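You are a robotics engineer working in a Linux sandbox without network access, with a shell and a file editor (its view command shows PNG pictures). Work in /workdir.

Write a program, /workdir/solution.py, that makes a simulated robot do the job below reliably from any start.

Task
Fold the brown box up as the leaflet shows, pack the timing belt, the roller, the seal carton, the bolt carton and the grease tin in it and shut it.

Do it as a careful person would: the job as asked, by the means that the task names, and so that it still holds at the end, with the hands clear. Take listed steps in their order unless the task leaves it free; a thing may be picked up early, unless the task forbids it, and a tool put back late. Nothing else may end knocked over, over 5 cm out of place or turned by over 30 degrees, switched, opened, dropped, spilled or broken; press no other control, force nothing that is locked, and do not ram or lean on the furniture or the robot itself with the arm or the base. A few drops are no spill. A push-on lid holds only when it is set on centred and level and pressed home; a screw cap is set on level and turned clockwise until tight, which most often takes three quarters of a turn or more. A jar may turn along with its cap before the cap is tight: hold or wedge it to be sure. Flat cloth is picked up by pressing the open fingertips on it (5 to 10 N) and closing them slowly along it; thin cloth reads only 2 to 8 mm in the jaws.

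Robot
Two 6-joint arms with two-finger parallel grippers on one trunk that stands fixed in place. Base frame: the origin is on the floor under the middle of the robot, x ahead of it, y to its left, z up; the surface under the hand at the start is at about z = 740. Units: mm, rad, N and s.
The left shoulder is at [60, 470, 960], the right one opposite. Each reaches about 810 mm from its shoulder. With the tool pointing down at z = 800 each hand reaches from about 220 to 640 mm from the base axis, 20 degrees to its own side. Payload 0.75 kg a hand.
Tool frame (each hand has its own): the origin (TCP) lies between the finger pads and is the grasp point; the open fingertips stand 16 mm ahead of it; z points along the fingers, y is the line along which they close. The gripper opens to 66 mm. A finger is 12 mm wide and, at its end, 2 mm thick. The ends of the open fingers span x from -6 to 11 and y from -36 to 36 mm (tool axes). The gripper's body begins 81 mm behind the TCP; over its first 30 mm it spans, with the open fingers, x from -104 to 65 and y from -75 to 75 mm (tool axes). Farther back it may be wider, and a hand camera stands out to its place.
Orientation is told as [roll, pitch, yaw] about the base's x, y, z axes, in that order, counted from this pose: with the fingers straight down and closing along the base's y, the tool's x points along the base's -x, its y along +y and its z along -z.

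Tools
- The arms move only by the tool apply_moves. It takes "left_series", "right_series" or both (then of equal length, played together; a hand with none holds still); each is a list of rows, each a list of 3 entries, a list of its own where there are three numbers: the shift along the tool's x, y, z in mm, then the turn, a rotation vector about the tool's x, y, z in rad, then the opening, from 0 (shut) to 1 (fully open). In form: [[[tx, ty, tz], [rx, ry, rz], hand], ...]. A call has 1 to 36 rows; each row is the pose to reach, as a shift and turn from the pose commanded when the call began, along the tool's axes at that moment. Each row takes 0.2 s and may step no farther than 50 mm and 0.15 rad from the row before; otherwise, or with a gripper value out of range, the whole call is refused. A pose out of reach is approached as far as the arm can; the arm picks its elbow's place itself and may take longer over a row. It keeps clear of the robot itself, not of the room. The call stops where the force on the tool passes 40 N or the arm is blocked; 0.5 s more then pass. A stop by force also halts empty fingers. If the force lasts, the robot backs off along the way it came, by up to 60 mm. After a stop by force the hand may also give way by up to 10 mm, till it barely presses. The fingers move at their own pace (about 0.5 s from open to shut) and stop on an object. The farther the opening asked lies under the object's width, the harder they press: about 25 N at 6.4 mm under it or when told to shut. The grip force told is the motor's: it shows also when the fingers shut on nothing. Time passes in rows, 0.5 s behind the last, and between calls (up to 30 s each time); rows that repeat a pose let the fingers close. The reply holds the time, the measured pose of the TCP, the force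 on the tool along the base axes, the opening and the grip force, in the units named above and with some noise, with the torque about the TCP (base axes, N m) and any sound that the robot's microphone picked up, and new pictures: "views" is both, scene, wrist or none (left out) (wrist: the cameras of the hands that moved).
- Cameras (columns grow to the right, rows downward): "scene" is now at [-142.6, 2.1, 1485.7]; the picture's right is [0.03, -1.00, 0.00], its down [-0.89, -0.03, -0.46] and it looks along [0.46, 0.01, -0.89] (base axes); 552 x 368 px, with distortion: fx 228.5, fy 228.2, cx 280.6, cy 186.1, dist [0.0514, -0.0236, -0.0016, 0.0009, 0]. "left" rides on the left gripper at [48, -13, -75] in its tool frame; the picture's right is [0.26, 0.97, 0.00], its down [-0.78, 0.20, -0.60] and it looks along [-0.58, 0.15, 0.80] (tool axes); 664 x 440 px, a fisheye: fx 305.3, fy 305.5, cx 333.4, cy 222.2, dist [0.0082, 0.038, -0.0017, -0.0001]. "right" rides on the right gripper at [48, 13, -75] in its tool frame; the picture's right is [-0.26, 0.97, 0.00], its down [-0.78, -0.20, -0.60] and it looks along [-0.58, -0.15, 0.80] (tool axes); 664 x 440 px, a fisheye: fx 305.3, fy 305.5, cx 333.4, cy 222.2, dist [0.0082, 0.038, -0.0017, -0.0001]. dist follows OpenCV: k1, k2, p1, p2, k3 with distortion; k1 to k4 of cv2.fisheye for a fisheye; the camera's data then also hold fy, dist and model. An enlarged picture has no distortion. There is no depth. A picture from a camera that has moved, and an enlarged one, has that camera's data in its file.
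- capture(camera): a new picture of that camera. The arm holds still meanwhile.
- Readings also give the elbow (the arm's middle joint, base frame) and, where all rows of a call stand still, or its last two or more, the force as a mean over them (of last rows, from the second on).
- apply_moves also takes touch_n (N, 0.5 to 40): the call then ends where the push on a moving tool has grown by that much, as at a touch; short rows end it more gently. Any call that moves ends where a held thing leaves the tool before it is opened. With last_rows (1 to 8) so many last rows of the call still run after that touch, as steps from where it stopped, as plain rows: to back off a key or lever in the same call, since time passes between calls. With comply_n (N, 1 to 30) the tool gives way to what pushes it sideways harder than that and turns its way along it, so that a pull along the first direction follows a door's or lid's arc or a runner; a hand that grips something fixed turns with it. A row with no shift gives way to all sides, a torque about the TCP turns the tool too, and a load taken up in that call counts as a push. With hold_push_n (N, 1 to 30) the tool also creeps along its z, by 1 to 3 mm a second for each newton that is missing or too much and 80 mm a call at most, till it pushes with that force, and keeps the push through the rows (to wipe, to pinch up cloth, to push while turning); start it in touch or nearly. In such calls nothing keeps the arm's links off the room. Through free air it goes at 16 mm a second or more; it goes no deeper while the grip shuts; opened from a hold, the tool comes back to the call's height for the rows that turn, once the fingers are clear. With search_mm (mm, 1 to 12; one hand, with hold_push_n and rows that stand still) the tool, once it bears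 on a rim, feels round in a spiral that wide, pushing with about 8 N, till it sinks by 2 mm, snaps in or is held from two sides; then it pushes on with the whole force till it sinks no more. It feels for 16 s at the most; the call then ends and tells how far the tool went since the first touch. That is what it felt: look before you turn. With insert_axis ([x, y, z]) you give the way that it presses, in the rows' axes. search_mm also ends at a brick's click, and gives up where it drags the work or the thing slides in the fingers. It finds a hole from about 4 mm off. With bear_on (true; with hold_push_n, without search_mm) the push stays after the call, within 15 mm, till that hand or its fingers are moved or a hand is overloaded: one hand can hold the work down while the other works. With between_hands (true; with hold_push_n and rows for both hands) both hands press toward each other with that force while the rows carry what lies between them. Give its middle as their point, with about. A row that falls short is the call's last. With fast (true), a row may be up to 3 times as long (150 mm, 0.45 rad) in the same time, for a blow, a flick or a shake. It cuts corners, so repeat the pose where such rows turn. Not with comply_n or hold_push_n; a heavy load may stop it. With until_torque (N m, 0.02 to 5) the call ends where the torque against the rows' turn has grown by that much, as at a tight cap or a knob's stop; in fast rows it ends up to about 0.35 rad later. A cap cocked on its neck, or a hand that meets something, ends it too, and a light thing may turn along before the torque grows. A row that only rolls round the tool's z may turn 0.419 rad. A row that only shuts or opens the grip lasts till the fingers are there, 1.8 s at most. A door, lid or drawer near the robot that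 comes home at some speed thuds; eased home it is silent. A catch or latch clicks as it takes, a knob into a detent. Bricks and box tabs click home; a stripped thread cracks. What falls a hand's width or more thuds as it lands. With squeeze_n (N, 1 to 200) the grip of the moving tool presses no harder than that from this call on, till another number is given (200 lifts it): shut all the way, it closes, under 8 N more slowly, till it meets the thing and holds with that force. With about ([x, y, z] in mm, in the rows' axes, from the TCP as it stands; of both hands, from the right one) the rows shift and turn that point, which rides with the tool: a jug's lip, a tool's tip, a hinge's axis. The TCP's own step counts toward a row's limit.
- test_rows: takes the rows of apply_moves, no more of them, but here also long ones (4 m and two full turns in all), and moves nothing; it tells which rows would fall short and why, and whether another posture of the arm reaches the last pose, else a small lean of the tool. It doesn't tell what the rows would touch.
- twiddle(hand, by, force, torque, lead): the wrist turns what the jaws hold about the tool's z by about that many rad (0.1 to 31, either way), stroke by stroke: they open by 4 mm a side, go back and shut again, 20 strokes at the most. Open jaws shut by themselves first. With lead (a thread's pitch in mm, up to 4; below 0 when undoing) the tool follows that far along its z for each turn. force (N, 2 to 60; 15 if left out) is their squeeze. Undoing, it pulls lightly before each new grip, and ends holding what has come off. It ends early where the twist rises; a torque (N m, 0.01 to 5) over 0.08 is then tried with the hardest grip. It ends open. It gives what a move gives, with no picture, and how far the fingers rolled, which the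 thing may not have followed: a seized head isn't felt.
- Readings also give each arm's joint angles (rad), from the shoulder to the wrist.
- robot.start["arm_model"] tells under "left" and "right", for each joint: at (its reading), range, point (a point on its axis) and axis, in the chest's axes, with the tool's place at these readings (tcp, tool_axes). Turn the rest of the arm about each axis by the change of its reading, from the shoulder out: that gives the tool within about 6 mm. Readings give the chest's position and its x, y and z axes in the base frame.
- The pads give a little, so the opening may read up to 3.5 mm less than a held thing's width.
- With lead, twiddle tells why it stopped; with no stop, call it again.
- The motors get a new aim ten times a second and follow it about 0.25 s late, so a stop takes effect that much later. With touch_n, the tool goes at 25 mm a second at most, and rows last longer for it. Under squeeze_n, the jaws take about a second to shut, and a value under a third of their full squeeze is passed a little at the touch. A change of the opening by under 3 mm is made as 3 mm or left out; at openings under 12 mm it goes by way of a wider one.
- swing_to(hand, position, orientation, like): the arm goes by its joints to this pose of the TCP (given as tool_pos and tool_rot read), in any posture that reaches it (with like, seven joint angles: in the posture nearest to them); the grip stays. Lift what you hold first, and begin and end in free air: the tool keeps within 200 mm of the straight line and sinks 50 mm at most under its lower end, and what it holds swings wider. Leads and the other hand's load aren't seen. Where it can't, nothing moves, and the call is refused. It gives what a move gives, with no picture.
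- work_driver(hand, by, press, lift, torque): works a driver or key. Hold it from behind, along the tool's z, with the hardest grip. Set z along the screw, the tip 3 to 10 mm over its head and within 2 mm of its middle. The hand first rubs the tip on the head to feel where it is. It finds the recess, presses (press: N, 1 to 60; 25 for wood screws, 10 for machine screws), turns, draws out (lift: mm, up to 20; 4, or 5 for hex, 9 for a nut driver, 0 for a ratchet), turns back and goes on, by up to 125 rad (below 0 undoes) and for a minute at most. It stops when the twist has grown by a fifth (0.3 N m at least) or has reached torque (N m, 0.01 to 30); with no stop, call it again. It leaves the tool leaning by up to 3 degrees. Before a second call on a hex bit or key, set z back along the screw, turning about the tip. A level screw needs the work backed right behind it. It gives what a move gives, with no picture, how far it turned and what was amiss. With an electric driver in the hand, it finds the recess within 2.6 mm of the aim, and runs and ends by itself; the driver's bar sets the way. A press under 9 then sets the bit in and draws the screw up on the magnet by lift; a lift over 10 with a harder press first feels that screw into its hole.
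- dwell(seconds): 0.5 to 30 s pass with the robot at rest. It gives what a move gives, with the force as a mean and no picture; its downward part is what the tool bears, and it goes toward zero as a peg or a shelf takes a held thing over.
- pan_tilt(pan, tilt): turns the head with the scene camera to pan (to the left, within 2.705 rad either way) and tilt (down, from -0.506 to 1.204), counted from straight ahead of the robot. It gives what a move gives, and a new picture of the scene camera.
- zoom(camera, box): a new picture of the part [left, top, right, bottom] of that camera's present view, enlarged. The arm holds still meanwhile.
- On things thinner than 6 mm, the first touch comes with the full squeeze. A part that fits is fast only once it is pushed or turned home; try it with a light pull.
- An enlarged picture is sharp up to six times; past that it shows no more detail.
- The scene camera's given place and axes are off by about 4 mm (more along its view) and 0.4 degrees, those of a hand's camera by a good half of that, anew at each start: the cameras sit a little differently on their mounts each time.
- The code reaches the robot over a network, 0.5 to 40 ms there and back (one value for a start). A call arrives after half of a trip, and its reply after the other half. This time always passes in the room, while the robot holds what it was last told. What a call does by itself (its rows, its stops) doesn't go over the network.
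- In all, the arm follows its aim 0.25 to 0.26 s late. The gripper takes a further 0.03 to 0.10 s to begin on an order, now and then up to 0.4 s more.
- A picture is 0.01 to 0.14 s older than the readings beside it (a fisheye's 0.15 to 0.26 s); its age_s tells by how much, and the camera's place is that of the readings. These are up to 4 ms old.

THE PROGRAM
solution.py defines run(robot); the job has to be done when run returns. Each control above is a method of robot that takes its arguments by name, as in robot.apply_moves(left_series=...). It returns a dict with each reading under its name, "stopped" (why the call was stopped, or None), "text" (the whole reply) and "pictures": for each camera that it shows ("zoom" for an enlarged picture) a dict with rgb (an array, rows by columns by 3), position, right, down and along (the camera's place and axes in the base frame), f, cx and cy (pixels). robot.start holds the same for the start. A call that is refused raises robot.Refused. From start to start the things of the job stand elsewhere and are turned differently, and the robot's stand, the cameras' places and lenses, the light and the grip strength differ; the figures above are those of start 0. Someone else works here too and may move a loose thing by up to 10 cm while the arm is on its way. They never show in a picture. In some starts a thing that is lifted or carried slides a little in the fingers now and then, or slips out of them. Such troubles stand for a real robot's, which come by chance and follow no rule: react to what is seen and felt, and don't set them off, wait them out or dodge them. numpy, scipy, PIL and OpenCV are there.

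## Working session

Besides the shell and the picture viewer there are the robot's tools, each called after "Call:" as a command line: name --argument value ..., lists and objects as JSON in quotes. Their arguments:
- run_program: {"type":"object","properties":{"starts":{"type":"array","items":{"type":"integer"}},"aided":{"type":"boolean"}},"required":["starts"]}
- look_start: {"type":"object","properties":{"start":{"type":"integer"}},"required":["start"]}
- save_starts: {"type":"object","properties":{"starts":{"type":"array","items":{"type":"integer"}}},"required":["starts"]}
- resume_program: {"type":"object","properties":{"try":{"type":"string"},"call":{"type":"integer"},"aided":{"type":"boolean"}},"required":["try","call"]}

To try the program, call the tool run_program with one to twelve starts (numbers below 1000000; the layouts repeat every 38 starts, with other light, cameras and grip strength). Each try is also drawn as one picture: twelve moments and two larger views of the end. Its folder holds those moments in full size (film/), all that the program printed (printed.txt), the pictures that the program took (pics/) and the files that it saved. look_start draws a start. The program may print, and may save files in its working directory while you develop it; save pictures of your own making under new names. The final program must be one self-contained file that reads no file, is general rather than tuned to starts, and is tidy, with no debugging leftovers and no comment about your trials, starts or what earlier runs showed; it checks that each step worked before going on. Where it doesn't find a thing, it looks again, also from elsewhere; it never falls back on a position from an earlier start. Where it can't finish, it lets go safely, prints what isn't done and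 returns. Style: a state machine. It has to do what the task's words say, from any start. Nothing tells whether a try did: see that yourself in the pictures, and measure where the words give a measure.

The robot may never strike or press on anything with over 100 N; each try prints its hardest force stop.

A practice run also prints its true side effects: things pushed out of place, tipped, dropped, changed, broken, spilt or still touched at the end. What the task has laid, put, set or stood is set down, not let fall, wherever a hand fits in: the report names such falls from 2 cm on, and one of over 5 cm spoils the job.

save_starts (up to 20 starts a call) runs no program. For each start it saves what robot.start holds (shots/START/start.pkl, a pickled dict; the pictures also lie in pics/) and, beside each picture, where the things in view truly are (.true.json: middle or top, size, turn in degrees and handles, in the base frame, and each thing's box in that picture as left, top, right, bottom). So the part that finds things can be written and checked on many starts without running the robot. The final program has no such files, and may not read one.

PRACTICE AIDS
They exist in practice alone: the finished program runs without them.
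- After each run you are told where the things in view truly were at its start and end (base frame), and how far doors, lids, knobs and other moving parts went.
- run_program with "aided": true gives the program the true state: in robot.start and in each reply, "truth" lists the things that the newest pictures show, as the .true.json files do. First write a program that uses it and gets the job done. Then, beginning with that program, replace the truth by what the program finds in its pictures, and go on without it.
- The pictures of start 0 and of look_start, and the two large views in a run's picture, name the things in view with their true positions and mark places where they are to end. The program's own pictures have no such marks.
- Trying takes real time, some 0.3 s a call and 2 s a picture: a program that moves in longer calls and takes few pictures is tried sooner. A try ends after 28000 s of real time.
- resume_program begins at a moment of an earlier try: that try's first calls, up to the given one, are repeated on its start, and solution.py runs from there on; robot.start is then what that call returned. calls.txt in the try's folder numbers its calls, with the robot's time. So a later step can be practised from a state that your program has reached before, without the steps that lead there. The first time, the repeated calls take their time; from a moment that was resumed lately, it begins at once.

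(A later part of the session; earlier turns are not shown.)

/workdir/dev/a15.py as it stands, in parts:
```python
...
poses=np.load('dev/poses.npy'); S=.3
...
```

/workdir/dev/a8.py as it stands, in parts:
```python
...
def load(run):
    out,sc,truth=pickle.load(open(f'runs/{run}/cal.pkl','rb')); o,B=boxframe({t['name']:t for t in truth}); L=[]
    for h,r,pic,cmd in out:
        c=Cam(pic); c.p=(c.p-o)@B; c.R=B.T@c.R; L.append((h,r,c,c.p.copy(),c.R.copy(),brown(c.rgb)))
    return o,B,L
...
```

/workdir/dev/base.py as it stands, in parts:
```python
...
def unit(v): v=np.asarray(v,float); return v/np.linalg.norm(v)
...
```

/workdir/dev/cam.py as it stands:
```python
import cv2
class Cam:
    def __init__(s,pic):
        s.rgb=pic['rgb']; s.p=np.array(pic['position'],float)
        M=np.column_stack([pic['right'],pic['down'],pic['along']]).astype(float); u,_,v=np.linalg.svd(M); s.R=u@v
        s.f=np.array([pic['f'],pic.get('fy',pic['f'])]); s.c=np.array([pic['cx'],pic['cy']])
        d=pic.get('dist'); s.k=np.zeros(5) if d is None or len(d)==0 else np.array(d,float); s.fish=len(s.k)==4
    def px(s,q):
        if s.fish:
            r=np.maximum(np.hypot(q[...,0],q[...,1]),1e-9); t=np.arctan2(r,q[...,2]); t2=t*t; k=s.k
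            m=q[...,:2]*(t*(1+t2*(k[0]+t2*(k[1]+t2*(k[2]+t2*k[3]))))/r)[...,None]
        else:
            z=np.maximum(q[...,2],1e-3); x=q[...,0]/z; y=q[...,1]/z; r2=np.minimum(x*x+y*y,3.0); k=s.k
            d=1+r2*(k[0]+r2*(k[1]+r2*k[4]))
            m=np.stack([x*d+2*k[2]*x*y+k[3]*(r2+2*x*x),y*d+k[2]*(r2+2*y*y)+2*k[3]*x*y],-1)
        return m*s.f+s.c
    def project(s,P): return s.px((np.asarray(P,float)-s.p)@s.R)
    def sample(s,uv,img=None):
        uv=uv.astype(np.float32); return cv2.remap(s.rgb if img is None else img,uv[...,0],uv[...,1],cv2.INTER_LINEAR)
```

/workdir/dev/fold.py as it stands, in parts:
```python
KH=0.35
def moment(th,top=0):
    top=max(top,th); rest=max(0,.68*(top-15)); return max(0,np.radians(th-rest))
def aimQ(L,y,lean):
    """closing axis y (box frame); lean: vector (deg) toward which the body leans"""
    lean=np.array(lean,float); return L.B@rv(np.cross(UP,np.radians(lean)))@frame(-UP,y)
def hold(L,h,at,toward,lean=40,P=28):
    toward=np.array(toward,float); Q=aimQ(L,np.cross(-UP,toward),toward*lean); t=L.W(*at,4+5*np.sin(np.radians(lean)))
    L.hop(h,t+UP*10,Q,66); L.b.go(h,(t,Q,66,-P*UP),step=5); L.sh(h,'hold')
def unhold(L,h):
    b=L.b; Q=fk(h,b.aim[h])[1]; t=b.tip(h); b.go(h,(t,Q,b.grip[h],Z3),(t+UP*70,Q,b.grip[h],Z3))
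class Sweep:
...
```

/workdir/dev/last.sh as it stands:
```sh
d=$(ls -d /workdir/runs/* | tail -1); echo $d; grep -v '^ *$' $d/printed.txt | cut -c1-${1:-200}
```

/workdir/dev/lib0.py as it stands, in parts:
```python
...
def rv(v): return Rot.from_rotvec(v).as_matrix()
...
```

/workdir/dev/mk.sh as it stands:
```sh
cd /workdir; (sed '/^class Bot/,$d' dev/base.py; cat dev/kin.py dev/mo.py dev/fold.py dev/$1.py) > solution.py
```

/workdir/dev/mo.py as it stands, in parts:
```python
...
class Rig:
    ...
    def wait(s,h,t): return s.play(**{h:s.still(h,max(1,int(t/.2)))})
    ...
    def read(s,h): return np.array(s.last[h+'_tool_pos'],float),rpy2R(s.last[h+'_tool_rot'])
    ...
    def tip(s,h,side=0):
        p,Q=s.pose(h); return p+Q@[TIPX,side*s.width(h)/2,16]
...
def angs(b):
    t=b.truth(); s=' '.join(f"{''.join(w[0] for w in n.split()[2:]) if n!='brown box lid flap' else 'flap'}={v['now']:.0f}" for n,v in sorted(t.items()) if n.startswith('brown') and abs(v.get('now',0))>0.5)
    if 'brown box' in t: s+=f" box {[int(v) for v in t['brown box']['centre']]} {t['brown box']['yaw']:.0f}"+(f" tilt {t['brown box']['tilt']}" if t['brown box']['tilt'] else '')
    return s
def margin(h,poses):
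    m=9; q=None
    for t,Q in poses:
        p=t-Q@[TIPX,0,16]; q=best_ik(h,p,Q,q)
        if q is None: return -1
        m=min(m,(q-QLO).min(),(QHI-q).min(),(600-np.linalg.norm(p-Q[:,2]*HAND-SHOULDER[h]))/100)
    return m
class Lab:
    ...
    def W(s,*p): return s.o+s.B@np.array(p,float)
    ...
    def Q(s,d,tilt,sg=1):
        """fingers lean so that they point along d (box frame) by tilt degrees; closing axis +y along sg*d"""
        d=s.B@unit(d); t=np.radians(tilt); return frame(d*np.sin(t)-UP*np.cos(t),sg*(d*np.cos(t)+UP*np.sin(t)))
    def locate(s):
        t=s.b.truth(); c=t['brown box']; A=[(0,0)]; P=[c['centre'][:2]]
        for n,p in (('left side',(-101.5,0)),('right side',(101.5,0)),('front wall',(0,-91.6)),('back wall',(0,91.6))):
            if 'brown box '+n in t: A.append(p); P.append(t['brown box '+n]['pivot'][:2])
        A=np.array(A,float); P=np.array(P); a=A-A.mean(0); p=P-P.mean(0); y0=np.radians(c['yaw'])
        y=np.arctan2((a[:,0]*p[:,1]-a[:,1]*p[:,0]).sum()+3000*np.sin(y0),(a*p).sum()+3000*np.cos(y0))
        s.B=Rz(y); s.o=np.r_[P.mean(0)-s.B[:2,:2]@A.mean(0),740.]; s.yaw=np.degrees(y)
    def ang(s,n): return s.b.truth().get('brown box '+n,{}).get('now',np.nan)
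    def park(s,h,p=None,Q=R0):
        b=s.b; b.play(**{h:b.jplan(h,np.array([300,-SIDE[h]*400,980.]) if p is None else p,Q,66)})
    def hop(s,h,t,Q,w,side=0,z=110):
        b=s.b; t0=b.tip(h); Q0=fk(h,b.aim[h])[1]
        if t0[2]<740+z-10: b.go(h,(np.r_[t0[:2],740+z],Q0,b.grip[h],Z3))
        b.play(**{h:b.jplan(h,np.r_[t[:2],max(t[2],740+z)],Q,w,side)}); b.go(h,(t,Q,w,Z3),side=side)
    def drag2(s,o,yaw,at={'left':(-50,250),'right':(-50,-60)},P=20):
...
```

```bash
cd /workdir; cat dev/a15.py; ls -t pics | head -20; python -c "
import numpy as np; p=np.load('dev/poses.npy'); print(np.c_[np.arange(len(p)),p[:,:2],np.degrees(p[:,2])].round().astype(int).tolist())"
```

```text
exec(open('dev/base.py').read()+open('dev/kin.py').read()+open('dev/cam.py').read())
poses=np.load('dev/poses.npy'); S=.3
Y,X=np.meshgrid(np.arange(650,-650,-1/S),np.arange(850,50,-1/S)); ims=[]
order=np.argsort(poses[:,0])
for s in order[:24]:
    r=pickle.load(open(f'shots/{s}/start.pkl','rb')); c=Cam(r['pictures']['scene'])
    im=c.sample(c.project(np.stack([X,Y,740+0*X],-1))); im=(255*(im/255.)**.7).astype(np.uint8)
    for x in (200,400,600): cv2.line(im,(0,int((850-x)*S)),(20,int((850-x)*S)),(0,255,255),1)
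    for dx in (-190,230): cv2.line(im,(60,int((850-poses[s,0]-dx)*S)),(100,int((850-poses[s,0]-dx)*S)),(255,0,255),1)
    cv2.putText(im,f'{s}: {poses[s,0]:.0f} {poses[s,1]:.0f} {np.degrees(poses[s,2]):.0f}',(2,12),0,.45,(0,255,0),1); ims.append(im)
cv2.imwrite('pics/m.png',np.vstack([np.hstack(ims[i:i+4]) for i in range(0,24,4)])[...,::-1])
m.png
mosaic.png
all.png
leaf.png
[[0, 386, -140, -10], [1, 422, -105, -4], [2, 449, -161, 22], [3, 471, -46, -5], [4, 346, -86, -11], [5, 308, -122, 1], [6, 462, -27, 11], [7, 349, -81, 11], [8, 440, -31, 21], [9, 424, -45, 24], [10, 361, -129, -1], [11, 477, -79, 27], [12, 454, 13, -14], [13, 442, -35, 11], [14, 396, -116, -1], [15, 411, -88, -11], [16, 501, -34, 10], [17, 475, -14, 8], [18, 348, -158, 7], [19, 328, -68, 25], [20, 301, -110, -14], [21, 429, -123, 25], [22, 482, -4, -12], [23, 440, 3, 4], [24, 309, -85, -23], [25, 374, -213, -7]]
```

View /workdir/pics/m.png

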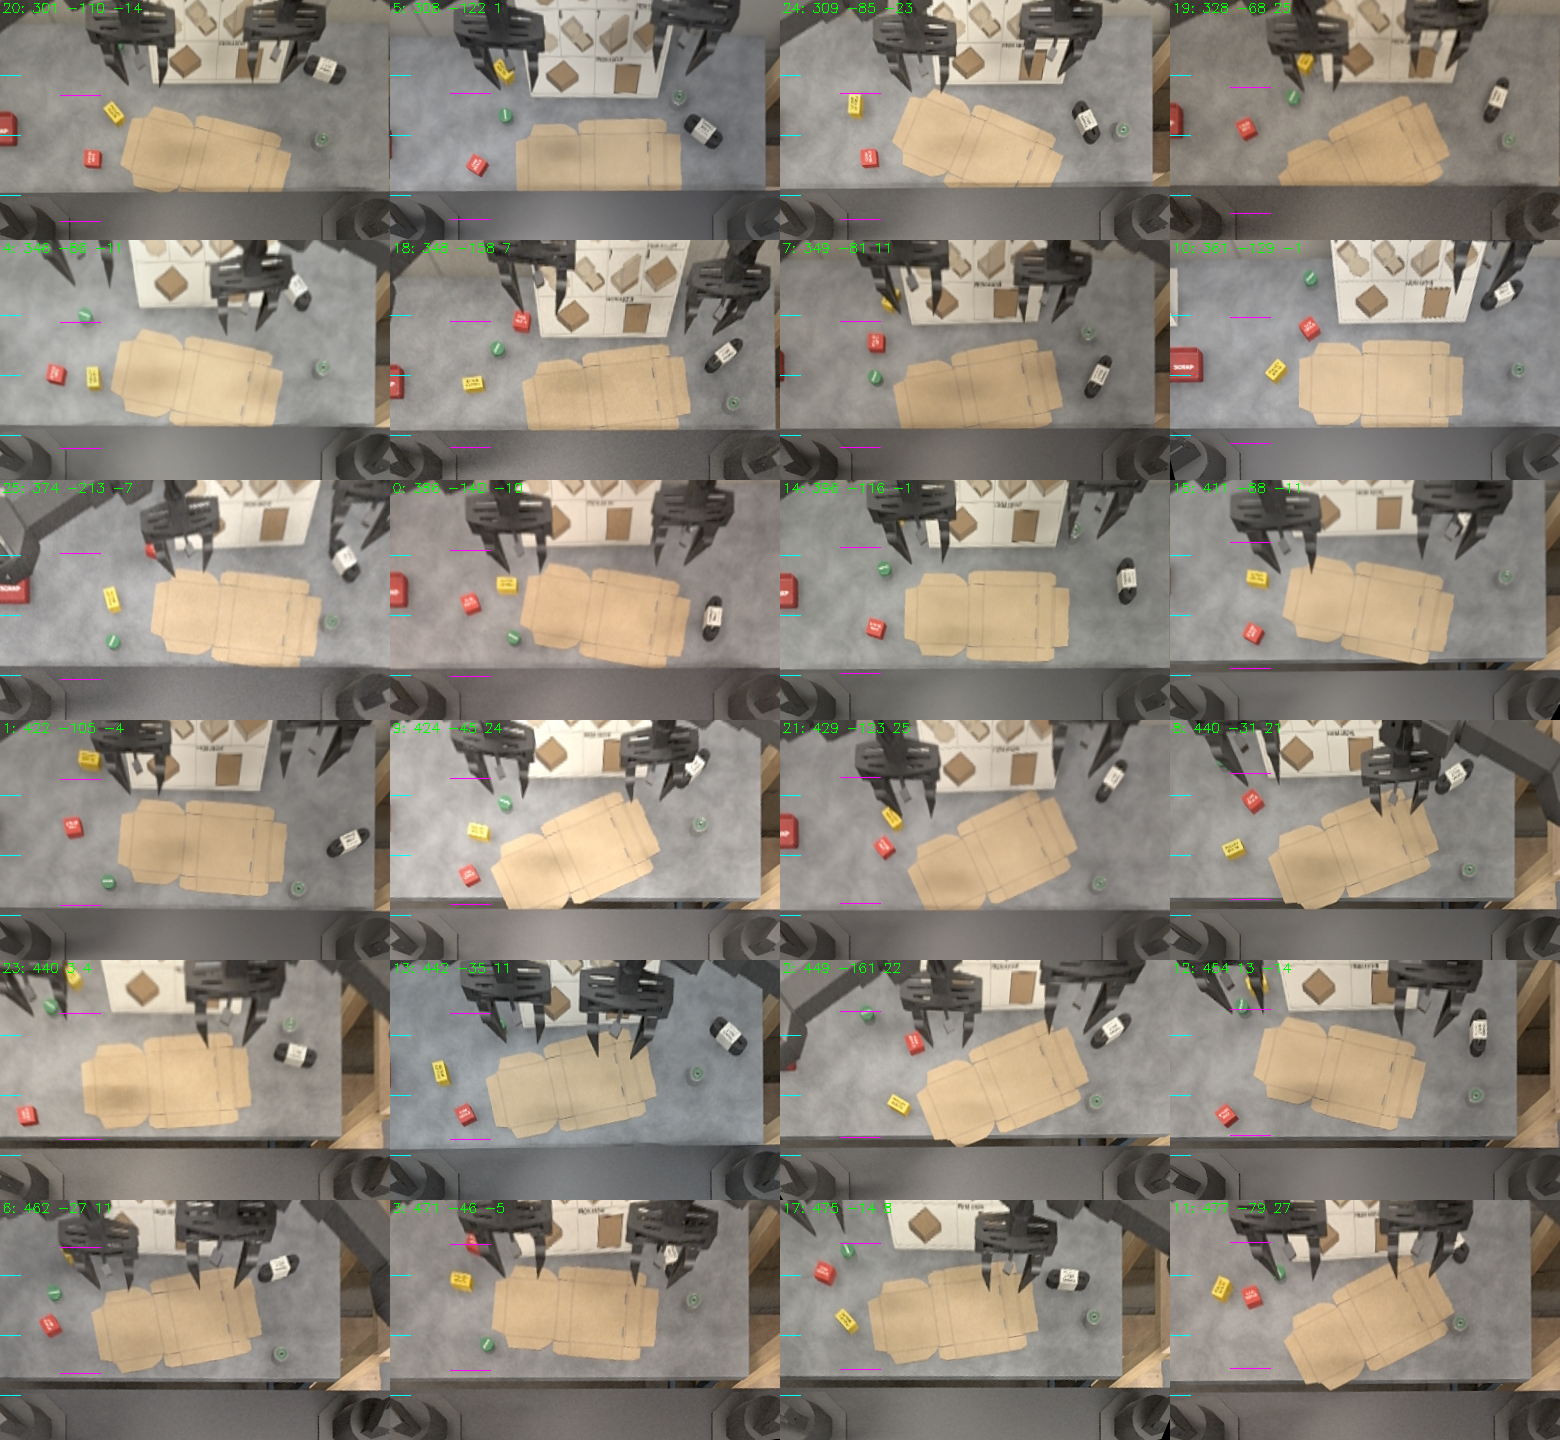

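```bash
cd /workdir; cat >> dev/fold.py <<'E'
class Pinch:
    def __init__(s,L,h,name,hinge,d,Lf,pitch=(0,0,0),a=10):
        s.__dict__.update(locals()); s.b=L.b; s.d=np.array(d,float); s.I=L.W(*(np.r_[hinge,4]+a*s.d)); s.P=np.array([0,0,-25.]); c=[]
        for s.sg in (1,-1):
            s.Q0=aimQ(L,s.sg*s.d,pitch); P=[(lambda e:(e[0]-s.sg*e[1][:,1]*25,e[1]))(s.pin(f,50)) for f in (-2,10,20,30,45)]
            c.append((min(.3,margin(h,P))+.01*(s.Q0[:,0]@L.B@np.array(pitch)>0),s.sg,s.Q0))
        m,s.sg,s.Q0=max(c,key=lambda e:e[0]); print('pinch',name,round(m,2),s.sg)
    def sh(s,t):
        b=s.b; h=s.h; L=s.L; e=(b.tip(h,s.sg)-s.I)@L.B
        print(t,'in',e,'F',np.array(b.last[h+'_ft_force'])@L.B,'w',b.last[h+'_grip_width'],b.last[h+'_grasp_force'],angs(b))
    def pin(s,phi,w,under=0):
        s.phi=phi; Q=rv(np.cross(UP,s.L.B@s.d)*np.radians(phi))@s.Q0; return (s.I-s.sg*Q[:,1]*under/2,Q,w-under,s.P)
    def D(s,th):
        t=np.radians(th); return np.array([s.a+s.Lf*np.cos(t)+1.5*np.sin(t),s.Lf*np.sin(t)-1.5*np.cos(t)-1.5])
    def touch(s,th,phi):
        x,z=s.D(th); f=np.radians(phi); c=z*np.cos(f)-x*np.sin(f); return c,x*np.cos(f)+z*np.sin(f)-c*0.087
    def roll(s,th,c):
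        x,z=s.D(th); return np.degrees(np.arctan2(z,x)-np.arcsin(min(1,c/np.hypot(x,z))))
    def go(s,*w,**k): return s.b.go(s.h,*w,side=s.sg,**k)
    def stroke(s,th0,phimax=45):
        w0=min(66,s.a+s.Lf+8); Q=s.pin(-1.8,w0)[1]
        s.L.hop(s.h,s.I+UP*9,Q,w0,s.sg,z=60); s.go((s.I,Q,w0,[0,0,-3]),(s.I,Q,w0,s.P),step=5)
        c,w=s.touch(th0,-1.8); c=c if th0>5 else -1
        s.go(s.pin(-1.8,w),s.pin(-1.8,w-3,6),kw=dict(squeeze_n=11))
        T=[t for t in np.arange(th0+5,150,5) if s.roll(t,c)<=phimax]
        s.go(*[s.pin(s.roll(t,c),s.touch(t,s.roll(t,c))[1]-3,6) for t in T]); s.sh(f'to {T[-1]:.0f} phi {s.phi:.0f}')
        s.go(s.pin(s.phi,66),kw=dict(squeeze_n=200)); e=s.pin(s.phi/2,66); s.go(e,e[:3]+(Z3,),(e[0]+UP*50,e[1],66,Z3)); s.sh('off')
E
cat > dev/e22.py <<'E'
def raise_flap(L,h,name,hinge,d,Lf,pitch,top,lean=0):
    for k in range(3):
        L.locate(); th=L.ang(name)
        if th>28: break
        Pinch(L,h,name,hinge,d,Lf,pitch).stroke(th)
    L.locate(); Sweep(L,h,name,hinge,d,Lf,pitch,lean).run(L.ang(name),top)
def run(robot):
    L=Lab(robot); b=L.b; W=L.W; h='right'
    L.drag2((380,-135),0)
    L.park('right')
    hold(L,'left',(0,55),(0,1,0))
    for s,n in ((1,'right side'),(-1,'left side')):
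        raise_flap(L,h,n,(s*101.5,-50),(-s,0,0),48.2,(0,-10,0),144); L.sh('left')
    print(' '*2000)
E
sh dev/mk.sh e22; cat runs/030_start3/calls.txt | head -24 | cut -c1-100
```

```text
1 2.4 s apply_moves
2 3.7 s apply_moves
3 5.4 s apply_moves
4 6.7 s apply_moves
5 8.0 s apply_moves
6 13.0 s apply_moves
7 14.7 s apply_moves
8 16.2 s apply_moves
9 18.4 s apply_moves
10 21.3 s apply_moves
11 22.2 s apply_moves
12 26.7 s apply_moves
13 28.1 s apply_moves
14 29.8 s apply_moves
15 33.3 s apply_moves
16 34.8 s apply_moves
17 35.8 s apply_moves
18 37.7 s apply_moves
19 39.4 s apply_moves
20 41.1 s apply_moves
21 42.6 s apply_moves
22 44.0 s apply_moves
23 44.9 s apply_moves
24 45.6 s apply_moves
```

Call:
run_program --starts '[3]' --aided true

```text
start 3: the program ran to its end; ended at 129 s after 72 calls; force stops 0; side effects: kit box is still touched; picture: runs/031_start3/film.png
truly, at the start (base frame, mm): brown box middle [471.0, -46.0, 741.0], turned -5.0 degrees; timing belt middle [647.0, -276.0, 753.0], turned -160.0 degrees; brown box inside top [471.0, -44.0, 743.0], turned -5.0 degrees; roller middle [495.0, -353.0, 753.0], turned -121.0 degrees; seal carton middle [696.0, 361.0, 751.0], turned 65.0 degrees; bolt carton middle [570.0, 406.0, 752.0], turned -100.0 degrees; grease tin middle [358.0, 323.0, 752.0], turned 149.0 degrees; brown box left front ear middle [336.0, -152.0, 741.0], turned to -0.0 degrees (shut 90.0, open 0.0); brown box left side middle [346.0, -35.0, 741.0], turned to 0.0 degrees (shut 90.0, open 0.0); brown box left back ear middle [355.0, 80.0, 741.0], turned to 0.0 degrees (shut 90.0, open 0.0); brown box left lid wing middle [375.0, 193.0, 741.0], turned to 0.0 degrees (shut 90.0, open 0.0); brown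 box front wall middle [461.0, -161.0, 741.0], turned to -0.0 degrees (shut 90.0, open 0.0); brown box wall top middle [459.0, -188.0, 741.0], turned to -0.0 degrees (shut 90.0, open 0.0); brown box inner wall middle [456.0, -215.0, 741.0], turned to 0.0 degrees (shut 90.0, open 0.0); brown box back wall middle [480.0, 70.0, 741.0], turned to -0.0 degrees (shut 90.0, open 0.0); brown box lid middle [490.0, 180.0, 741.0], turned to 0.0 degrees (shut 90.0, open 0.0)
truly, at the end (base frame, mm): brown box middle [399.0, -128.0, 741.0], turned 0.0 degrees; timing belt middle [647.0, -276.0, 753.0], turned -160.0 degrees; brown box inside top [399.0, -127.0, 743.0], turned 0.0 degrees; roller middle [495.0, -353.0, 753.0], turned -121.0 degrees; seal carton middle [696.0, 361.0, 751.0], turned 65.0 degrees; bolt carton middle [570.0, 406.0, 752.0], turned -100.0 degrees; grease tin middle [358.0, 323.0, 752.0], turned 149.0 degrees; brown box back wall middle [398.0, -13.0, 742.0], turned to 0.4 degrees (shut 90.0, open 0.0); brown box left side middle [294.0, -129.0, 765.0], turned to 82.0 degrees (shut 90.0, open 0.0); brown box left front ear middle [291.0, -246.0, 765.0], turned to -8.1 degrees (shut 90.0, open 0.0); brown box right back ear middle [507.0, -13.0, 765.0], turned to -7.0 degrees (shut 90.0, open 0.0); brown box right side middle [504.0, -128.0, 765.0], turned to 82.0 degrees (shut 90.0, open 0.0); brown box left back ear middle [290.0, -14.0, 765.0], turned to -8.1 degrees (shut 90.0, open 0.0); brown box front wall middle [399.0, -244.0, 742.0], turned to 0.0 degrees (shut 90.0, open 0.0); brown box lid middle [398.0, 98.0, 742.0], turned to -0.4 degrees (shut 90.0, open 0.0); brown box wall top middle [400.0, -272.0, 742.0], turned to 0.2 degrees (shut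 90.0, open 0.0)
truly, parts that move: brown box left front ear turns from 90 (shut) to 0 (open) degrees: -0 at the start, -23 to 0.6 on the way, -8.1 at the end; brown box left side turns from 90 (shut) to 0 (open) degrees: 0 at the start, 0 to 144.6 on the way, 82 at the end; brown box left back ear turns from 90 (shut) to 0 (open) degrees: 0 at the start, -23 to 0.4 on the way, -8.1 at the end; brown box left lid wing turns from 90 (shut) to 0 (open) degrees: 0 at the start, 0 to 0.4 on the way, 0.4 at the end; brown box front wall turns from 90 (shut) to 0 (open) degrees: -0 at the start, -0 to 0.1 on the way, 0 at the end; brown box wall top turns from 90 (shut) to 0 (open) degrees: -0 at the start, -0 to 0.2 on the way, 0.2 at the end; brown box inner wall turns from 90 (shut) to 0 (open) degrees: 0 at the start, 0 to 0.1 on the way, 0.1 at the end; brown box back wall turns from 90 (shut) to 0 (open) degrees: -0 at the start, -0 to 0.4 on the way, 0.4 at the end
399, -128, 741] 0
to 144 ang 144 r 39 bias [-5.   0.  -3.6] F [-5.  -1.1 14.5] lbe=-18 lfe=-18 ls=143 rbe=-7 rs=82 box [399, -128, 741] 0
held ang 145 r 39 bias [-5.7 -0.  -4. ] F [-3.9 -0.4 13.4] lbe=-23 lfe=-23 ls=145 rbe=-7 rs=82 box [399, -128, 741] 0
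off ang 82 r 89 bias [-0.5  0.  -0.4] F [-0.6 -0.5 -2.8] lbe=-8 lfe=-8 ls=82 rbe=-7 rs=82 box [399, -128, 741] 0
 l + [35.5 56.8  7.1] - [-30.5  55.6   7.1] F [-2.   2.7 29.7] w 66.0 0.0 lbe=-8 lfe=-8 ls=82 rbe=-7 rs=82 box [399, -128, 741] 0
```

```bash
cd /workdir; sh dev/last.sh 190
```

```text
/workdir/runs/031_start3
drag {'left': array([-111.8,  -92.7,    0. ]), 'right': array([-86. , -93.8,  -0. ])}
drag {'left': array([10.3,  6.1, -0. ]), 'right': array([ 0.9,  3.6, -0. ])}
drag {'left': array([-11.5, -10.9,  -0. ]), 'right': array([ 4.9, -7.4, -0. ])}
[ 400.3 -125.2  740. ] 1.041472000242321
hold l + [34.7 56.2  7.1] - [-31.3  56.2   7.1] F [-3.6  6.1 29.1] w 66.0 0.0  box [400, -125, 741] 1
pinch right side 0.31 1
to 55 phi 45 in [1.1 1.5 1.1] F [-0.4 -0.4 22.5] w 41.8 0.2 rs=15 box [400, -126, 741] 1
off in [-1.5  0.8 49.4] F [-0.7 -0.4 -3. ] w 66.0 0.0 rs=15 box [400, -126, 741] 1
pinch right side 0.31 1
to 70 phi 44 in [ 6.1 -1.4  2.4] F [13.1  5.7 15.5] w 44.2 9.0 rs=69 box [399, -127, 741] 1
off in [ 0.2  0.2 48.3] F [ 0.2  0.6 -2.1] w 65.8 0.0 rs=32 box [398, -128, 741] 0
choose right side 0.31 1
on ang 27 r 45 bias [0. 0. 0.] F [7.2 0.4 1.6] rs=38 box [398, -128, 741] 0
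to 60 ang 55 r 42 bias [0. 0. 0.] F [ 9.1  3.5 -0.9] rs=62 box [398, -128, 741] 0
to 90 ang 89 r 39 bias [ 0.  0. -0.] F [8.3 1.1 0.8] rs=92 box [398, -128, 741] 0
to 114 ang 120 r 37 bias [-0.6  0.  -0.8] F [7.4 1.1 2.6] rs=123 box [398, -128, 741] 0
to 132 ang 132 r 37 bias [2.8 0.  0.4] F [6.3 0.1 3.7] rbe=-1 rfe=-1 rs=135 box [398, -128, 741] 0
to 140 ang 134 r 37 bias [3.1 0.  0.4] F [5.6 1.1 5.8] rbe=-4 rfe=-4 rs=137 box [398, -128, 741] 0
to 144 ang 137 r 37 bias [ 1.   0.  -2.3] F [ 6.  -0.6 11. ] rbe=-8 rfe=-9 rs=139 box [398, -128, 741] 0
to 144 ang 139 r 36 bias [-1.5  0.  -5.6] F [ 3.7 -1.7 14.7] rbe=-15 rfe=-15 rs=142 box [398, -128, 741] 0
held ang 141 r 37 bias [-3.1  0.  -7.8] F [ 3.9 -1.4 12.3] rbe=-22 rfe=-22 rs=144 box [398, -128, 741] 0
off ang 81 r 85 bias [-0.3  0.  -0.7] F [-1.2  0.7 -2.6] rbe=-7 rfe=-7 rs=82 box [398, -128, 741] 0
 l + [35.3 56.6  7. ] - [-30.7  55.9   7.1] F [-3.1  3.5 31.1] w 66.0 0.0 rbe=-7 rfe=-7 rs=82 box [398, -128, 741] 0
pinch left side 0.31 -1
to 50 phi 41 in [-5.2  1.7  2.5] F [-4.7 -3.3 25.8] w 47.0 7.6 ls=47 rbe=-7 rs=82 box [398, -128, 741] 0
off in [-0.1  2.7 51.8] F [-0.2  0.7 -3. ] w 66.0 0.0 ls=19 rbe=-7 rs=82 box [398, -128, 741] 0
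pinch left side 0.31 -1
to 74 phi 44 in [-6.8  2.1  3.1] F [-5.5 -3.6 27. ] w 40.8 10.5 ls=68 rbe=-7 rs=82 box [398, -128, 741] 0
off in [-0.7  2.2 50.7] F [ 0.  -0.4 -2.6] w 65.8 0.0 ls=32 rbe=-7 rs=82 box [398, -128, 741] 0
choose left side 0.31 -1
on ang 29 r 44 bias [0. 0. 0.] F [-8.5 -2.9  2.9] ls=32 rbe=-7 rs=82 box [399, -128, 741] 0
to 60 ang 55 r 43 bias [0. 0. 0.] F [-7.9 -3.1  1.5] ls=56 rbe=-7 rs=82 box [399, -128, 741] 0
to 90 ang 93 r 38 bias [-0.4  0.  -0.3] F [-7.  -0.9  0.2] ls=90 rbe=-7 rs=82 box [399, -128, 741] 0
to 114 ang 116 r 39 bias [-2.2  0.  -0.9] F [-6.7  0.5  2.9] ls=113 rbe=-7 rs=82 box [399, -128, 741] 0
to 132 ang 133 r 39 bias [-3.5  0.  -1.3] F [-3.7  1.   4.4] ls=132 rbe=-7 rs=82 box [399, -128, 741] 0
to 140 ang 139 r 39 bias [-4.7 -0.  -1.4] F [-6.7 -2.1  9.5] lbe=-5 lfe=-5 ls=138 rbe=-7 rs=82 box [399, -128, 741] 0
to 144 ang 143 r 39 bias [-4.8  0.  -2.5] F [-5.8 -2.4 14.4] lbe=-13 lfe=-13 ls=142 rbe=-7 rs=82 box [399, -128, 741] 0
to 144 ang 144 r 39 bias [-5.   0.  -3.6] F [-5.  -1.1 14.5] lbe=-18 lfe=-18 ls=143 rbe=-7 rs=82 box [399, -128, 741] 0
held ang 145 r 39 bias [-5.7 -0.  -4. ] F [-3.9 -0.4 13.4] lbe=-23 lfe=-23 ls=145 rbe=-7 rs=82 box [399, -128, 741] 0
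off ang 82 r 89 bias [-0.5  0.  -0.4] F [-0.6 -0.5 -2.8] lbe=-8 lfe=-8 ls=82 rbe=-7 rs=82 box [399, -128, 741] 0
 l + [35.5 56.8  7.1] - [-30.5  55.6   7.1] F [-2.   2.7 29.7] w 66.0 0.0 lbe=-8 lfe=-8 ls=82 rbe=-7 rs=82 box [399, -128, 741] 0
```

```bash
cd /workdir; cat > /tmp/l.py <<'E'
exec(open('dev/base.py').read()+open('dev/kin.py').read()+open('dev/cam.py').read())
ims=[]
for s in (5,18,10,3):
    r=pickle.load(open(f'shots/{s}/start.pkl','rb')); im=r['pictures']['scene']['rgb'][0:190,170:420]; ims.append(cv2.resize(im,None,fx=3,fy=3,interpolation=cv2.INTER_CUBIC))
cv2.imwrite('pics/m.png',np.vstack([np.hstack(ims[:2]),np.hstack(ims[2:])])[...,::-1])
E
python /tmp/l.py
cat >> dev/fold.py <<'E'
def ear(L,h,sx,sy,top,side=82,lean=(0,0,0),y=(0,1,0),r=42,z=30):
    b=L.b; Q=aimQ(L,y,lean); t=np.radians(side)
    H=np.array([sx*(101.5+40*np.cos(t)),sy*88.2,z])
    def at(a,r=r): a=np.radians(a); return L.W(*(H+r*np.array([-sx*np.sin(a),sy*np.cos(a),0])))
    def now(): v=(b.tip(h)-L.W(*H))@L.B; return np.degrees(np.arctan2(-sx*v[0],sy*v[1])),np.hypot(v[0],v[1]),v[2]
    def push(a): n=(at(a+1)-at(a)); return unit(n)*.085*moment(a+16)/r*1000
    L.hop(h,at(-38),Q,0,z=75); a0=-38; bias=np.zeros(3)
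    for a1 in (40,top-40,top-22,top-16):
        b.go(h,*[(at(a)+bias,Q,0,push(a)) for a in np.linspace(a0,a1,int((a1-a0)/12)+2)[1:]]); a0=a1
        print('ear',a1,np.array(now()),angs(b)); bias+=.8*(at(a1)-b.tip(h))
    b.wait(h,2); print('held',np.array(now()),angs(b))
    b.go(h,*[(at(a),Q,0,Z3) for a in np.linspace(a0,55,5)[1:]],(at(55)+UP*50,Q,0,Z3)); print('off',angs(b))
E
cat > dev/e23.py <<'E'
def run(robot):
    L=Lab(robot); b=L.b; W=L.W; L.locate()
    for sx in (1,-1): ear(L,'right',sx,-1,138,lean=(0,-10,0))
    unhold(L,'left'); L.park('left'); L.locate()
    hold(L,'right',(0,-30),(0,-1,0),lean=25)
    for sx in (1,-1): ear(L,'left',sx,1,142,lean=(0,20,0))
    print(' '*2000)
E
sh dev/mk.sh e23
```

```text
(no output)
```

View /workdir/pics/m.png

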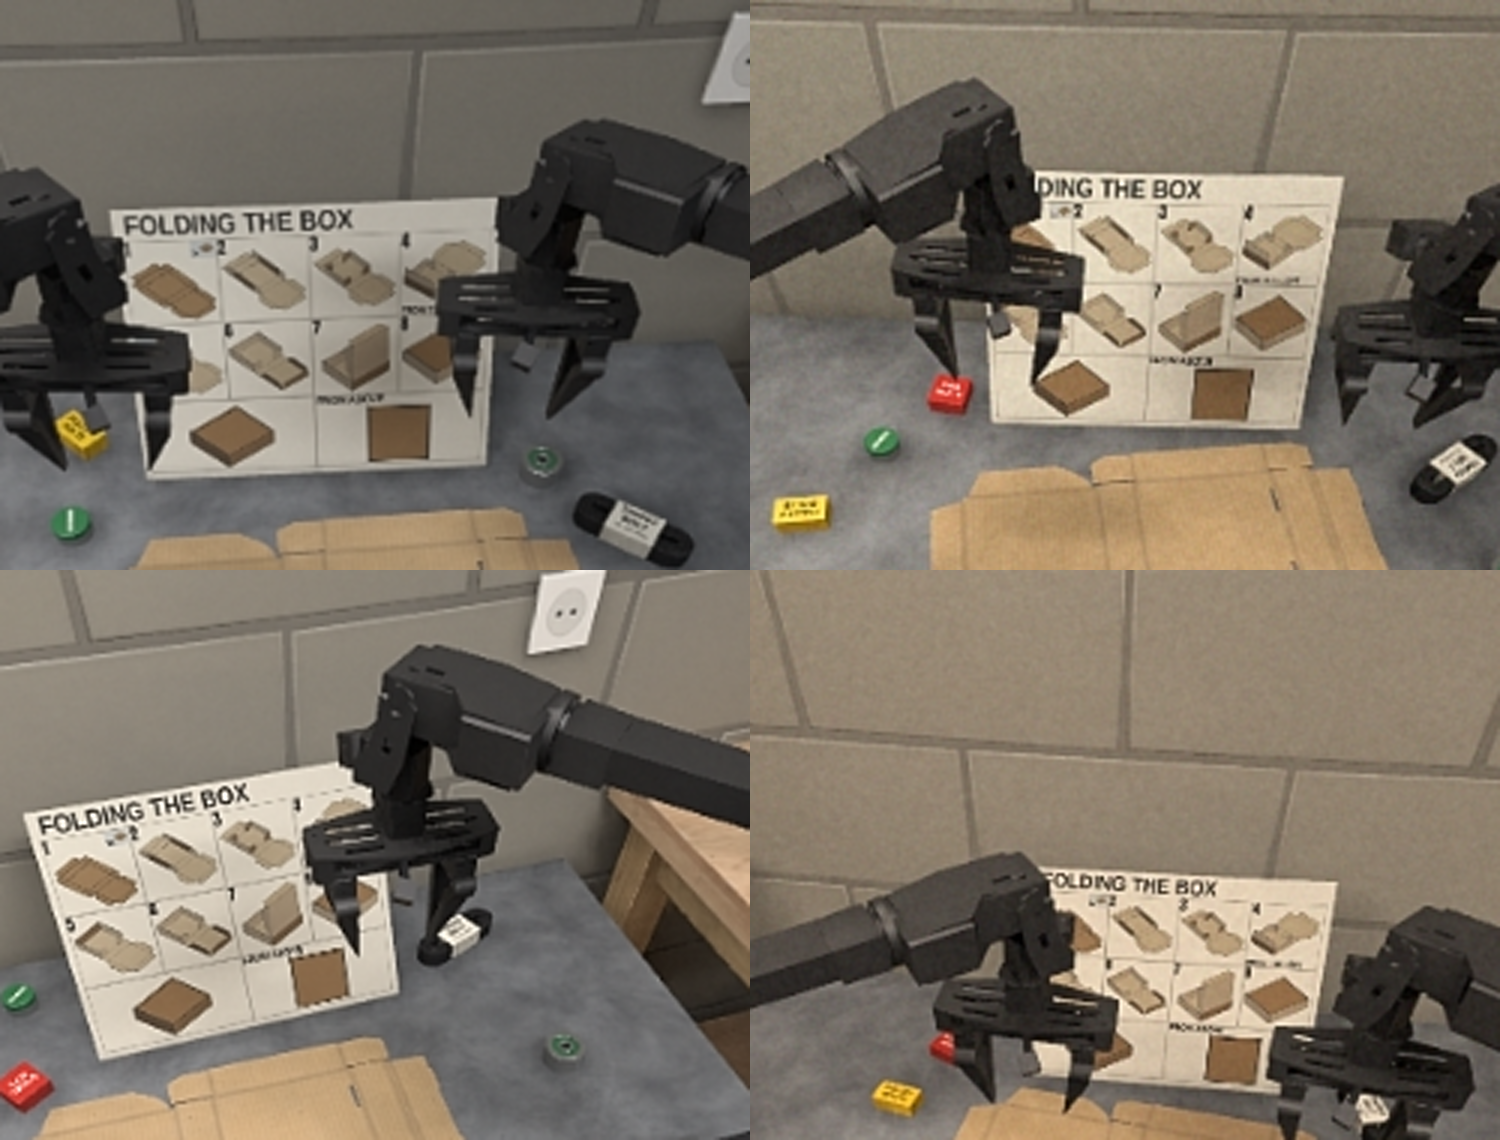

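Call:
resume_program --try "031_start3" --call 72 --aided true

```text
start 3: the program crashed; ended at 172 s after 22 calls; force stops 1, the hardest at 40 N; side effects: kit box is still touched; picture: runs/032_start3/film.png
truly, at the start (base frame, mm): brown box middle [471.0, -46.0, 741.0], turned -5.0 degrees; timing belt middle [647.0, -276.0, 753.0], turned -160.0 degrees; brown box inside top [471.0, -44.0, 743.0], turned -5.0 degrees; roller middle [495.0, -353.0, 753.0], turned -121.0 degrees; seal carton middle [696.0, 361.0, 751.0], turned 65.0 degrees; bolt carton middle [570.0, 406.0, 752.0], turned -100.0 degrees; grease tin middle [358.0, 323.0, 752.0], turned 149.0 degrees; brown box left front ear middle [336.0, -152.0, 741.0], turned to -0.0 degrees (shut 90.0, open 0.0); brown box left side middle [346.0, -35.0, 741.0], turned to 0.0 degrees (shut 90.0, open 0.0); brown box left back ear middle [355.0, 80.0, 741.0], turned to 0.0 degrees (shut 90.0, open 0.0); brown box left lid wing middle [375.0, 193.0, 741.0], turned to 0.0 degrees (shut 90.0, open 0.0); brown box front wall middle [461.0, -161.0, 741.0], turned to -0.0 degrees (shut 90.0, open 0.0); brown box wall top middle [459.0, -188.0, 741.0], turned to -0.0 degrees (shut 90.0, open 0.0); brown box inner wall middle [456.0, -215.0, 741.0], turned to 0.0 degrees (shut 90.0, open 0.0); brown box back wall middle [480.0, 70.0, 741.0], turned to -0.0 degrees (shut 90.0, open 0.0); brown box lid middle [490.0, 180.0, 741.0], turned to 0.0 degrees (shut 90.0, open 0.0)
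truly, at the end (base frame, mm): brown box middle [346.0, -111.0, 741.0], turned -15.0 degrees; timing belt middle [647.0, -276.0, 753.0], turned -160.0 degrees; brown box inside top [347.0, -110.0, 743.0], turned -15.0 degrees; roller middle [495.0, -353.0, 753.0], turned -121.0 degrees; seal carton middle [696.0, 361.0, 751.0], turned 65.0 degrees; bolt carton middle [570.0, 406.0, 752.0], turned -100.0 degrees; grease tin middle [358.0, 323.0, 752.0], turned 149.0 degrees; brown box front wall middle [317.0, -223.0, 741.0], turned to 0.0 degrees (shut 90.0, open 0.0); brown box wall top middle [310.0, -250.0, 742.0], turned to 0.6 degrees (shut 90.0, open 0.0); brown box right side middle [448.0, -138.0, 765.0], turned to 82.3 degrees (shut 90.0, open 0.0); brown box left side middle [245.0, -84.0, 765.0], turned to 81.5 degrees (shut 90.0, open 0.0); brown box right front ear middle [418.0, -252.0, 765.0], turned to -1.7 degrees (shut 90.0, open 0.0); brown box inner wall middle [303.0, -276.0, 742.0], turned to 0.9 degrees (shut 90.0, open 0.0); brown box left front ear middle [211.0, -197.0, 765.0], turned to -8.1 degrees (shut 90.0, open 0.0); brown box back wall middle [376.0, 1.0, 741.0], turned to 0.0 degrees (shut 90.0, open 0.0); brown box right back ear middle [480.0, -28.0, 765.0], turned to -6.4 degrees (shut 90.0, open 0.0)
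truly, parts that move: brown box left front ear turns from 90 (shut) to 0 (open) degrees: -0 at the start, -23 to 0.6 on the way, -8.1 at the end; brown box left side turns from 90 (shut) to 0 (open) degrees: 0 at the start, 0 to 144.6 on the way, 81.5 at the end; brown box left back ear turns from 90 (shut) to 0 (open) degrees: 0 at the start, -23 to 0.4 on the way, -8 at the end; brown box left lid wing turns from 90 (shut) to 0 (open) degrees: 0 at the start, 0 to 0.4 on the way, 0.4 at the end; brown box front wall turns from 90 (shut) to 0 (open) degrees: -0 at the start, -11.7 to 0.8 on the way, 0 at the end; brown box wall top turns from 90 (shut) to 0 (open) degrees: -0 at the start, -0 to 4.2 on the way, 0.6 at the end; brown box inner wall turns from 90 (shut) to 0 (open) degrees: 0 at the start, 0 to 5.1 on the way, 0.9 at the end; brown box back wall turns from 90 (shut) to 0 (open) degrees: -0 at the start, -0 to 2.7 on the way, 0 at the end
restored 1.0 /workdir/runs/031_start3/st.pkl
ear 40 [22.3 42.6  3.4] bw=1 fw=-3 iw=1 lbe=-8 ls=82 rbe=-7 rfe=19 rs=103 wt=1 box [399, -129, 742] 0 tilt 1
ear 98 [66.4 21.9 11.2] bw=3 fw=-12 iw=5 lbe=-8 ls=82 rbe=-7 rfe=20 rs=122 wt=4 box [399, -129, 745] 0 tilt 3
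   NOTE stopped in row 3 (left hand): the force on the tool passed its limit at 40 N (the readings are from after the stop); the commanded pose is now the measured one
ear 116 [101.2  33.5   2.9] fw=1 iw=1 lbe=-8 ls=82 rbe=-14 rfe=-13 rs=140 wt=1 box [398, -129, 741] 0
ear 122 [127.6  76.1 -10.4] lbe=-8 ls=82 rbe=-6 rfe=-2 rs=99 wt=1 box [347, -112, 741] -15
held [127.9  76.  -10.4] lbe=-8 ls=82 rbe=-6 rfe=-2 rs=98 wt=1 box [347, -111, 741] -15
off lbe=-8 ls=82 rbe=-6 rfe=-2 rs=82 box [346, -111, 741] -15
ear 40 [41.  48.2  2.7] iw=1 lfe=-8 ls=82 rbe=-6 rfe=-2 rs=82 wt=1 box [346, -111, 741] -15
ear 98 [99.2 41.  -0.7] iw=1 lfe=-8 ls=82 rbe=-6 rfe=-2 rs=82 wt=1 box [346, -111, 741] -15
ear 116 [116.8  41.2   1. ] iw=1 lfe=-8 ls=82 rbe=-6 rfe=-2 rs=82 wt=1 box [346, -111, 741] -15
ear 122 [123.5  41.9  -0.6] iw=1 lfe=-8 ls=82 rbe=-6 rfe=-2 rs=82 wt=1 box [346, -111, 741] -15
held [123.6  42.6  -0.5] iw=1 lfe=-8 ls=82 rbe=-6 rfe=-2 rs=82 wt=1 box [346, -111, 741] -15
off iw=1 lfe=-8 ls=82 rbe=-6 rfe=-2 rs=82 wt=1 box [346, -111, 741] -15
hold r + [-30.9 -38.9   5.9] - [ 34.9 -38.9   5.9] F [-2.6 -6.7 30. ] w 65.8 0.3 iw=1 lfe=-8 ls=82 rbe=-6 rfe=-2 rs=82 wt=1 box [346, -111, 741] -15
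Traceback (most recent call last):
  File "solution.py", line 274, in run
    for sx in (1,-1): ear(L,'left',sx,1,142,lean=(0,20,0))
                      ~~~^^^^^^^^^^^^^^^^^^^^^^^^^^^^^^^^^
  File "solution.py", line 263, in ear
    L.hop(h,at(-38),Q,0,z=75); a0=-38; bias=np.zeros(3)
    ~~~~~^^^^^^^^^^^^^^^^^^^^
  File "solution.py", line 167, in hop
    b.play(**{h:b.jplan(h,np.r_[t[:2],max(t[2],740+z)],Q,w,side)}); b.go(h,(t,Q,w,Z3),side=side)
                ~~~~~~~^^^^^^^^^^^^^^^^^^^^^^^^^^^^^^^^^^^^^^^^^
  File "solution.py", line 105, in jplan
    q0=s.aim[h]; p=t-Q@[TIPX,side*w/2,16]; q1=best_ik(h,p,Q,q0); assert q1 is not None,(h,t)
                                                                        ^^^^^^^^^^^^^^
AssertionError: ('left', array([506., -28., 815.]))
```

```bash
cd /workdir; sh dev/last.sh 190
```

```text
/workdir/runs/032_start3
restored 1.0 /workdir/runs/031_start3/st.pkl
ear 40 [22.3 42.6  3.4] bw=1 fw=-3 iw=1 lbe=-8 ls=82 rbe=-7 rfe=19 rs=103 wt=1 box [399, -129, 742] 0 tilt 1
ear 98 [66.4 21.9 11.2] bw=3 fw=-12 iw=5 lbe=-8 ls=82 rbe=-7 rfe=20 rs=122 wt=4 box [399, -129, 745] 0 tilt 3
   NOTE stopped in row 3 (left hand): the force on the tool passed its limit at 40 N (the readings are from after the stop); the commanded pose is now the measured one
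ear 116 [101.2  33.5   2.9] fw=1 iw=1 lbe=-8 ls=82 rbe=-14 rfe=-13 rs=140 wt=1 box [398, -129, 741] 0
ear 122 [127.6  76.1 -10.4] lbe=-8 ls=82 rbe=-6 rfe=-2 rs=99 wt=1 box [347, -112, 741] -15
held [127.9  76.  -10.4] lbe=-8 ls=82 rbe=-6 rfe=-2 rs=98 wt=1 box [347, -111, 741] -15
off lbe=-8 ls=82 rbe=-6 rfe=-2 rs=82 box [346, -111, 741] -15
ear 40 [41.  48.2  2.7] iw=1 lfe=-8 ls=82 rbe=-6 rfe=-2 rs=82 wt=1 box [346, -111, 741] -15
ear 98 [99.2 41.  -0.7] iw=1 lfe=-8 ls=82 rbe=-6 rfe=-2 rs=82 wt=1 box [346, -111, 741] -15
ear 116 [116.8  41.2   1. ] iw=1 lfe=-8 ls=82 rbe=-6 rfe=-2 rs=82 wt=1 box [346, -111, 741] -15
ear 122 [123.5  41.9  -0.6] iw=1 lfe=-8 ls=82 rbe=-6 rfe=-2 rs=82 wt=1 box [346, -111, 741] -15
held [123.6  42.6  -0.5] iw=1 lfe=-8 ls=82 rbe=-6 rfe=-2 rs=82 wt=1 box [346, -111, 741] -15
off iw=1 lfe=-8 ls=82 rbe=-6 rfe=-2 rs=82 wt=1 box [346, -111, 741] -15
hold r + [-30.9 -38.9   5.9] - [ 34.9 -38.9   5.9] F [-2.6 -6.7 30. ] w 65.8 0.3 iw=1 lfe=-8 ls=82 rbe=-6 rfe=-2 rs=82 wt=1 box [346, -111, 741] -15
Traceback (most recent call last):
  File "solution.py", line 274, in run
    for sx in (1,-1): ear(L,'left',sx,1,142,lean=(0,20,0))
                      ~~~^^^^^^^^^^^^^^^^^^^^^^^^^^^^^^^^^
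  File "solution.py", line 263, in ear
    L.hop(h,at(-38),Q,0,z=75); a0=-38; bias=np.zeros(3)
    ~~~~~^^^^^^^^^^^^^^^^^^^^
  File "solution.py", line 167, in hop
    b.play(**{h:b.jplan(h,np.r_[t[:2],max(t[2],740+z)],Q,w,side)}); b.go(h,(t,Q,w,Z3),side=side)
                ~~~~~~~^^^^^^^^^^^^^^^^^^^^^^^^^^^^^^^^^^^^^^^^^
  File "solution.py", line 105, in jplan
    q0=s.aim[h]; p=t-Q@[TIPX,side*w/2,16]; q1=best_ik(h,p,Q,q0); assert q1 is not None,(h,t)
                                                                        ^^^^^^^^^^^^^^
AssertionError: ('left', array([506., -28., 815.]))
```

```bash
cd /workdir; cat > /tmp/l.py <<'E'
exec(open('dev/base.py').read()+open('dev/kin.py').read()+open('dev/cam.py').read())
from scipy.optimize import least_squares
for s,pts in ((5,[(148,478),(487,465),(110,211),(497,198)]),(10,[(100,1058-570),(399,992-570),(24,814-570),None])):
    c=Cam(pickle.load(open(f'shots/{s}/start.pkl','rb'))['pictures']['scene'])
    def f(v):
        x,y,w,L,a=v; P=[(x,y+w/2,740),(x,y-w/2,740),(x+L*np.sin(a),y+w/2,740+L*np.cos(a)),(x+L*np.sin(a),y-w/2,740+L*np.cos(a))]
        return np.concatenate([c.project(p)-((np.array(q)+.5)/3-.5+[170,0]) for p,q in zip(P,pts) if q])
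    r=least_squares(f,[550,0,400,300,.4]); print(r.x[:4],np.degrees(r.x[4]),r.fun)
E
python /tmp/l.py
python - <<'E'
s=open('/workdir/dev/fold.py').read()
i=s.index('def ear(')
s=s[:i]+'''def ear(L,h,sx,sy,top,lean=30,r=45,z=11):
    b=L.b; Q=aimQ(L,(-sy,0,0),(0,sy*lean,0)); side=-sx*sy; H=np.array([sx*103.,sy*88.2,z])
    def ax(a): a=np.radians(a); return L.B@[-sx*np.sin(a),sy*np.cos(a),0],L.B@[-sx*np.cos(a),-sy*np.sin(a),0]
    def gap(a): a=np.radians(a); return 1.5+4.2*abs(np.sin(a))+2*max(0,-np.cos(a))
    def at(a,m=0): e,n=ax(a); return L.W(*H)+r*e-gap(a)*n,n*KH*moment(a,m)/r*1000
    def now(): v=(b.tip(h,side)-L.W(*H))@L.B; a=np.degrees(np.arctan2(-sx*v[0],sy*v[1])); R=np.hypot(v[0],v[1]); return np.array([a+np.degrees(gap(a+8)/R),R,v[2]])
    def go(A,m=0): b.go(h,*[(at(a,m)[0]+bias,Q,66,at(a,m)[1]) for a in A],side=side)
    L.hop(h,at(-22)[0],Q,66,side,z=65); a0=-22; bias=at(-22)[0]-b.tip(h,side)
    for a1 in (30,80,top-25,top-8,top):
        go(np.linspace(a0,a1,int((a1-a0)/9)+2)[1:]); a0=a1; e=at(a1)[0]-b.tip(h,side); u,n=ax(a1)
        print('ear',a1,now(),np.array(b.last[h+'_ft_force'])@L.B,angs(b)); bias=bias+.8*e-.5*u*(e@u)
    b.wait(h,2); print('held',now(),bias,angs(b)); rest=.64*(top-15)
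    for a1 in (top-25,rest-12):
        bias=bias*.3; go(np.linspace(a0,a1,5)[1:],top); a0=a1
    b.go(h,(at(a0)[0]-Q[:,2]*65,Q,66,Z3),side=side); print('off',angs(b))
'''
open('/workdir/dev/fold.py','w').write(s)
E
cat > dev/e23.py <<'E'
def run(robot):
    L=Lab(robot); b=L.b; W=L.W; L.locate()
    for sx in (1,-1): ear(L,'right',sx,-1,138,lean=27)
    unhold(L,'left'); L.park('left'); L.locate()
    hold(L,'right',(0,-20),(0,-1,0),lean=25)
    for sx in (-1,1): ear(L,'left',sx,1,142,lean=35)
    print(' '*2000)
E
sh dev/mk.sh e23
```

```text
[527.5 -30.3 422.4 300.9] 32.68735819040161 [-0.3  0.7 -0.3 -0.7  0.3  0.3  0.2 -0.3]
[ 578.3 -123.1  420.4  297.6] 26.589830120680197 [-0.1 -0.3  0.1  0.3 -0.  -0. ]
```

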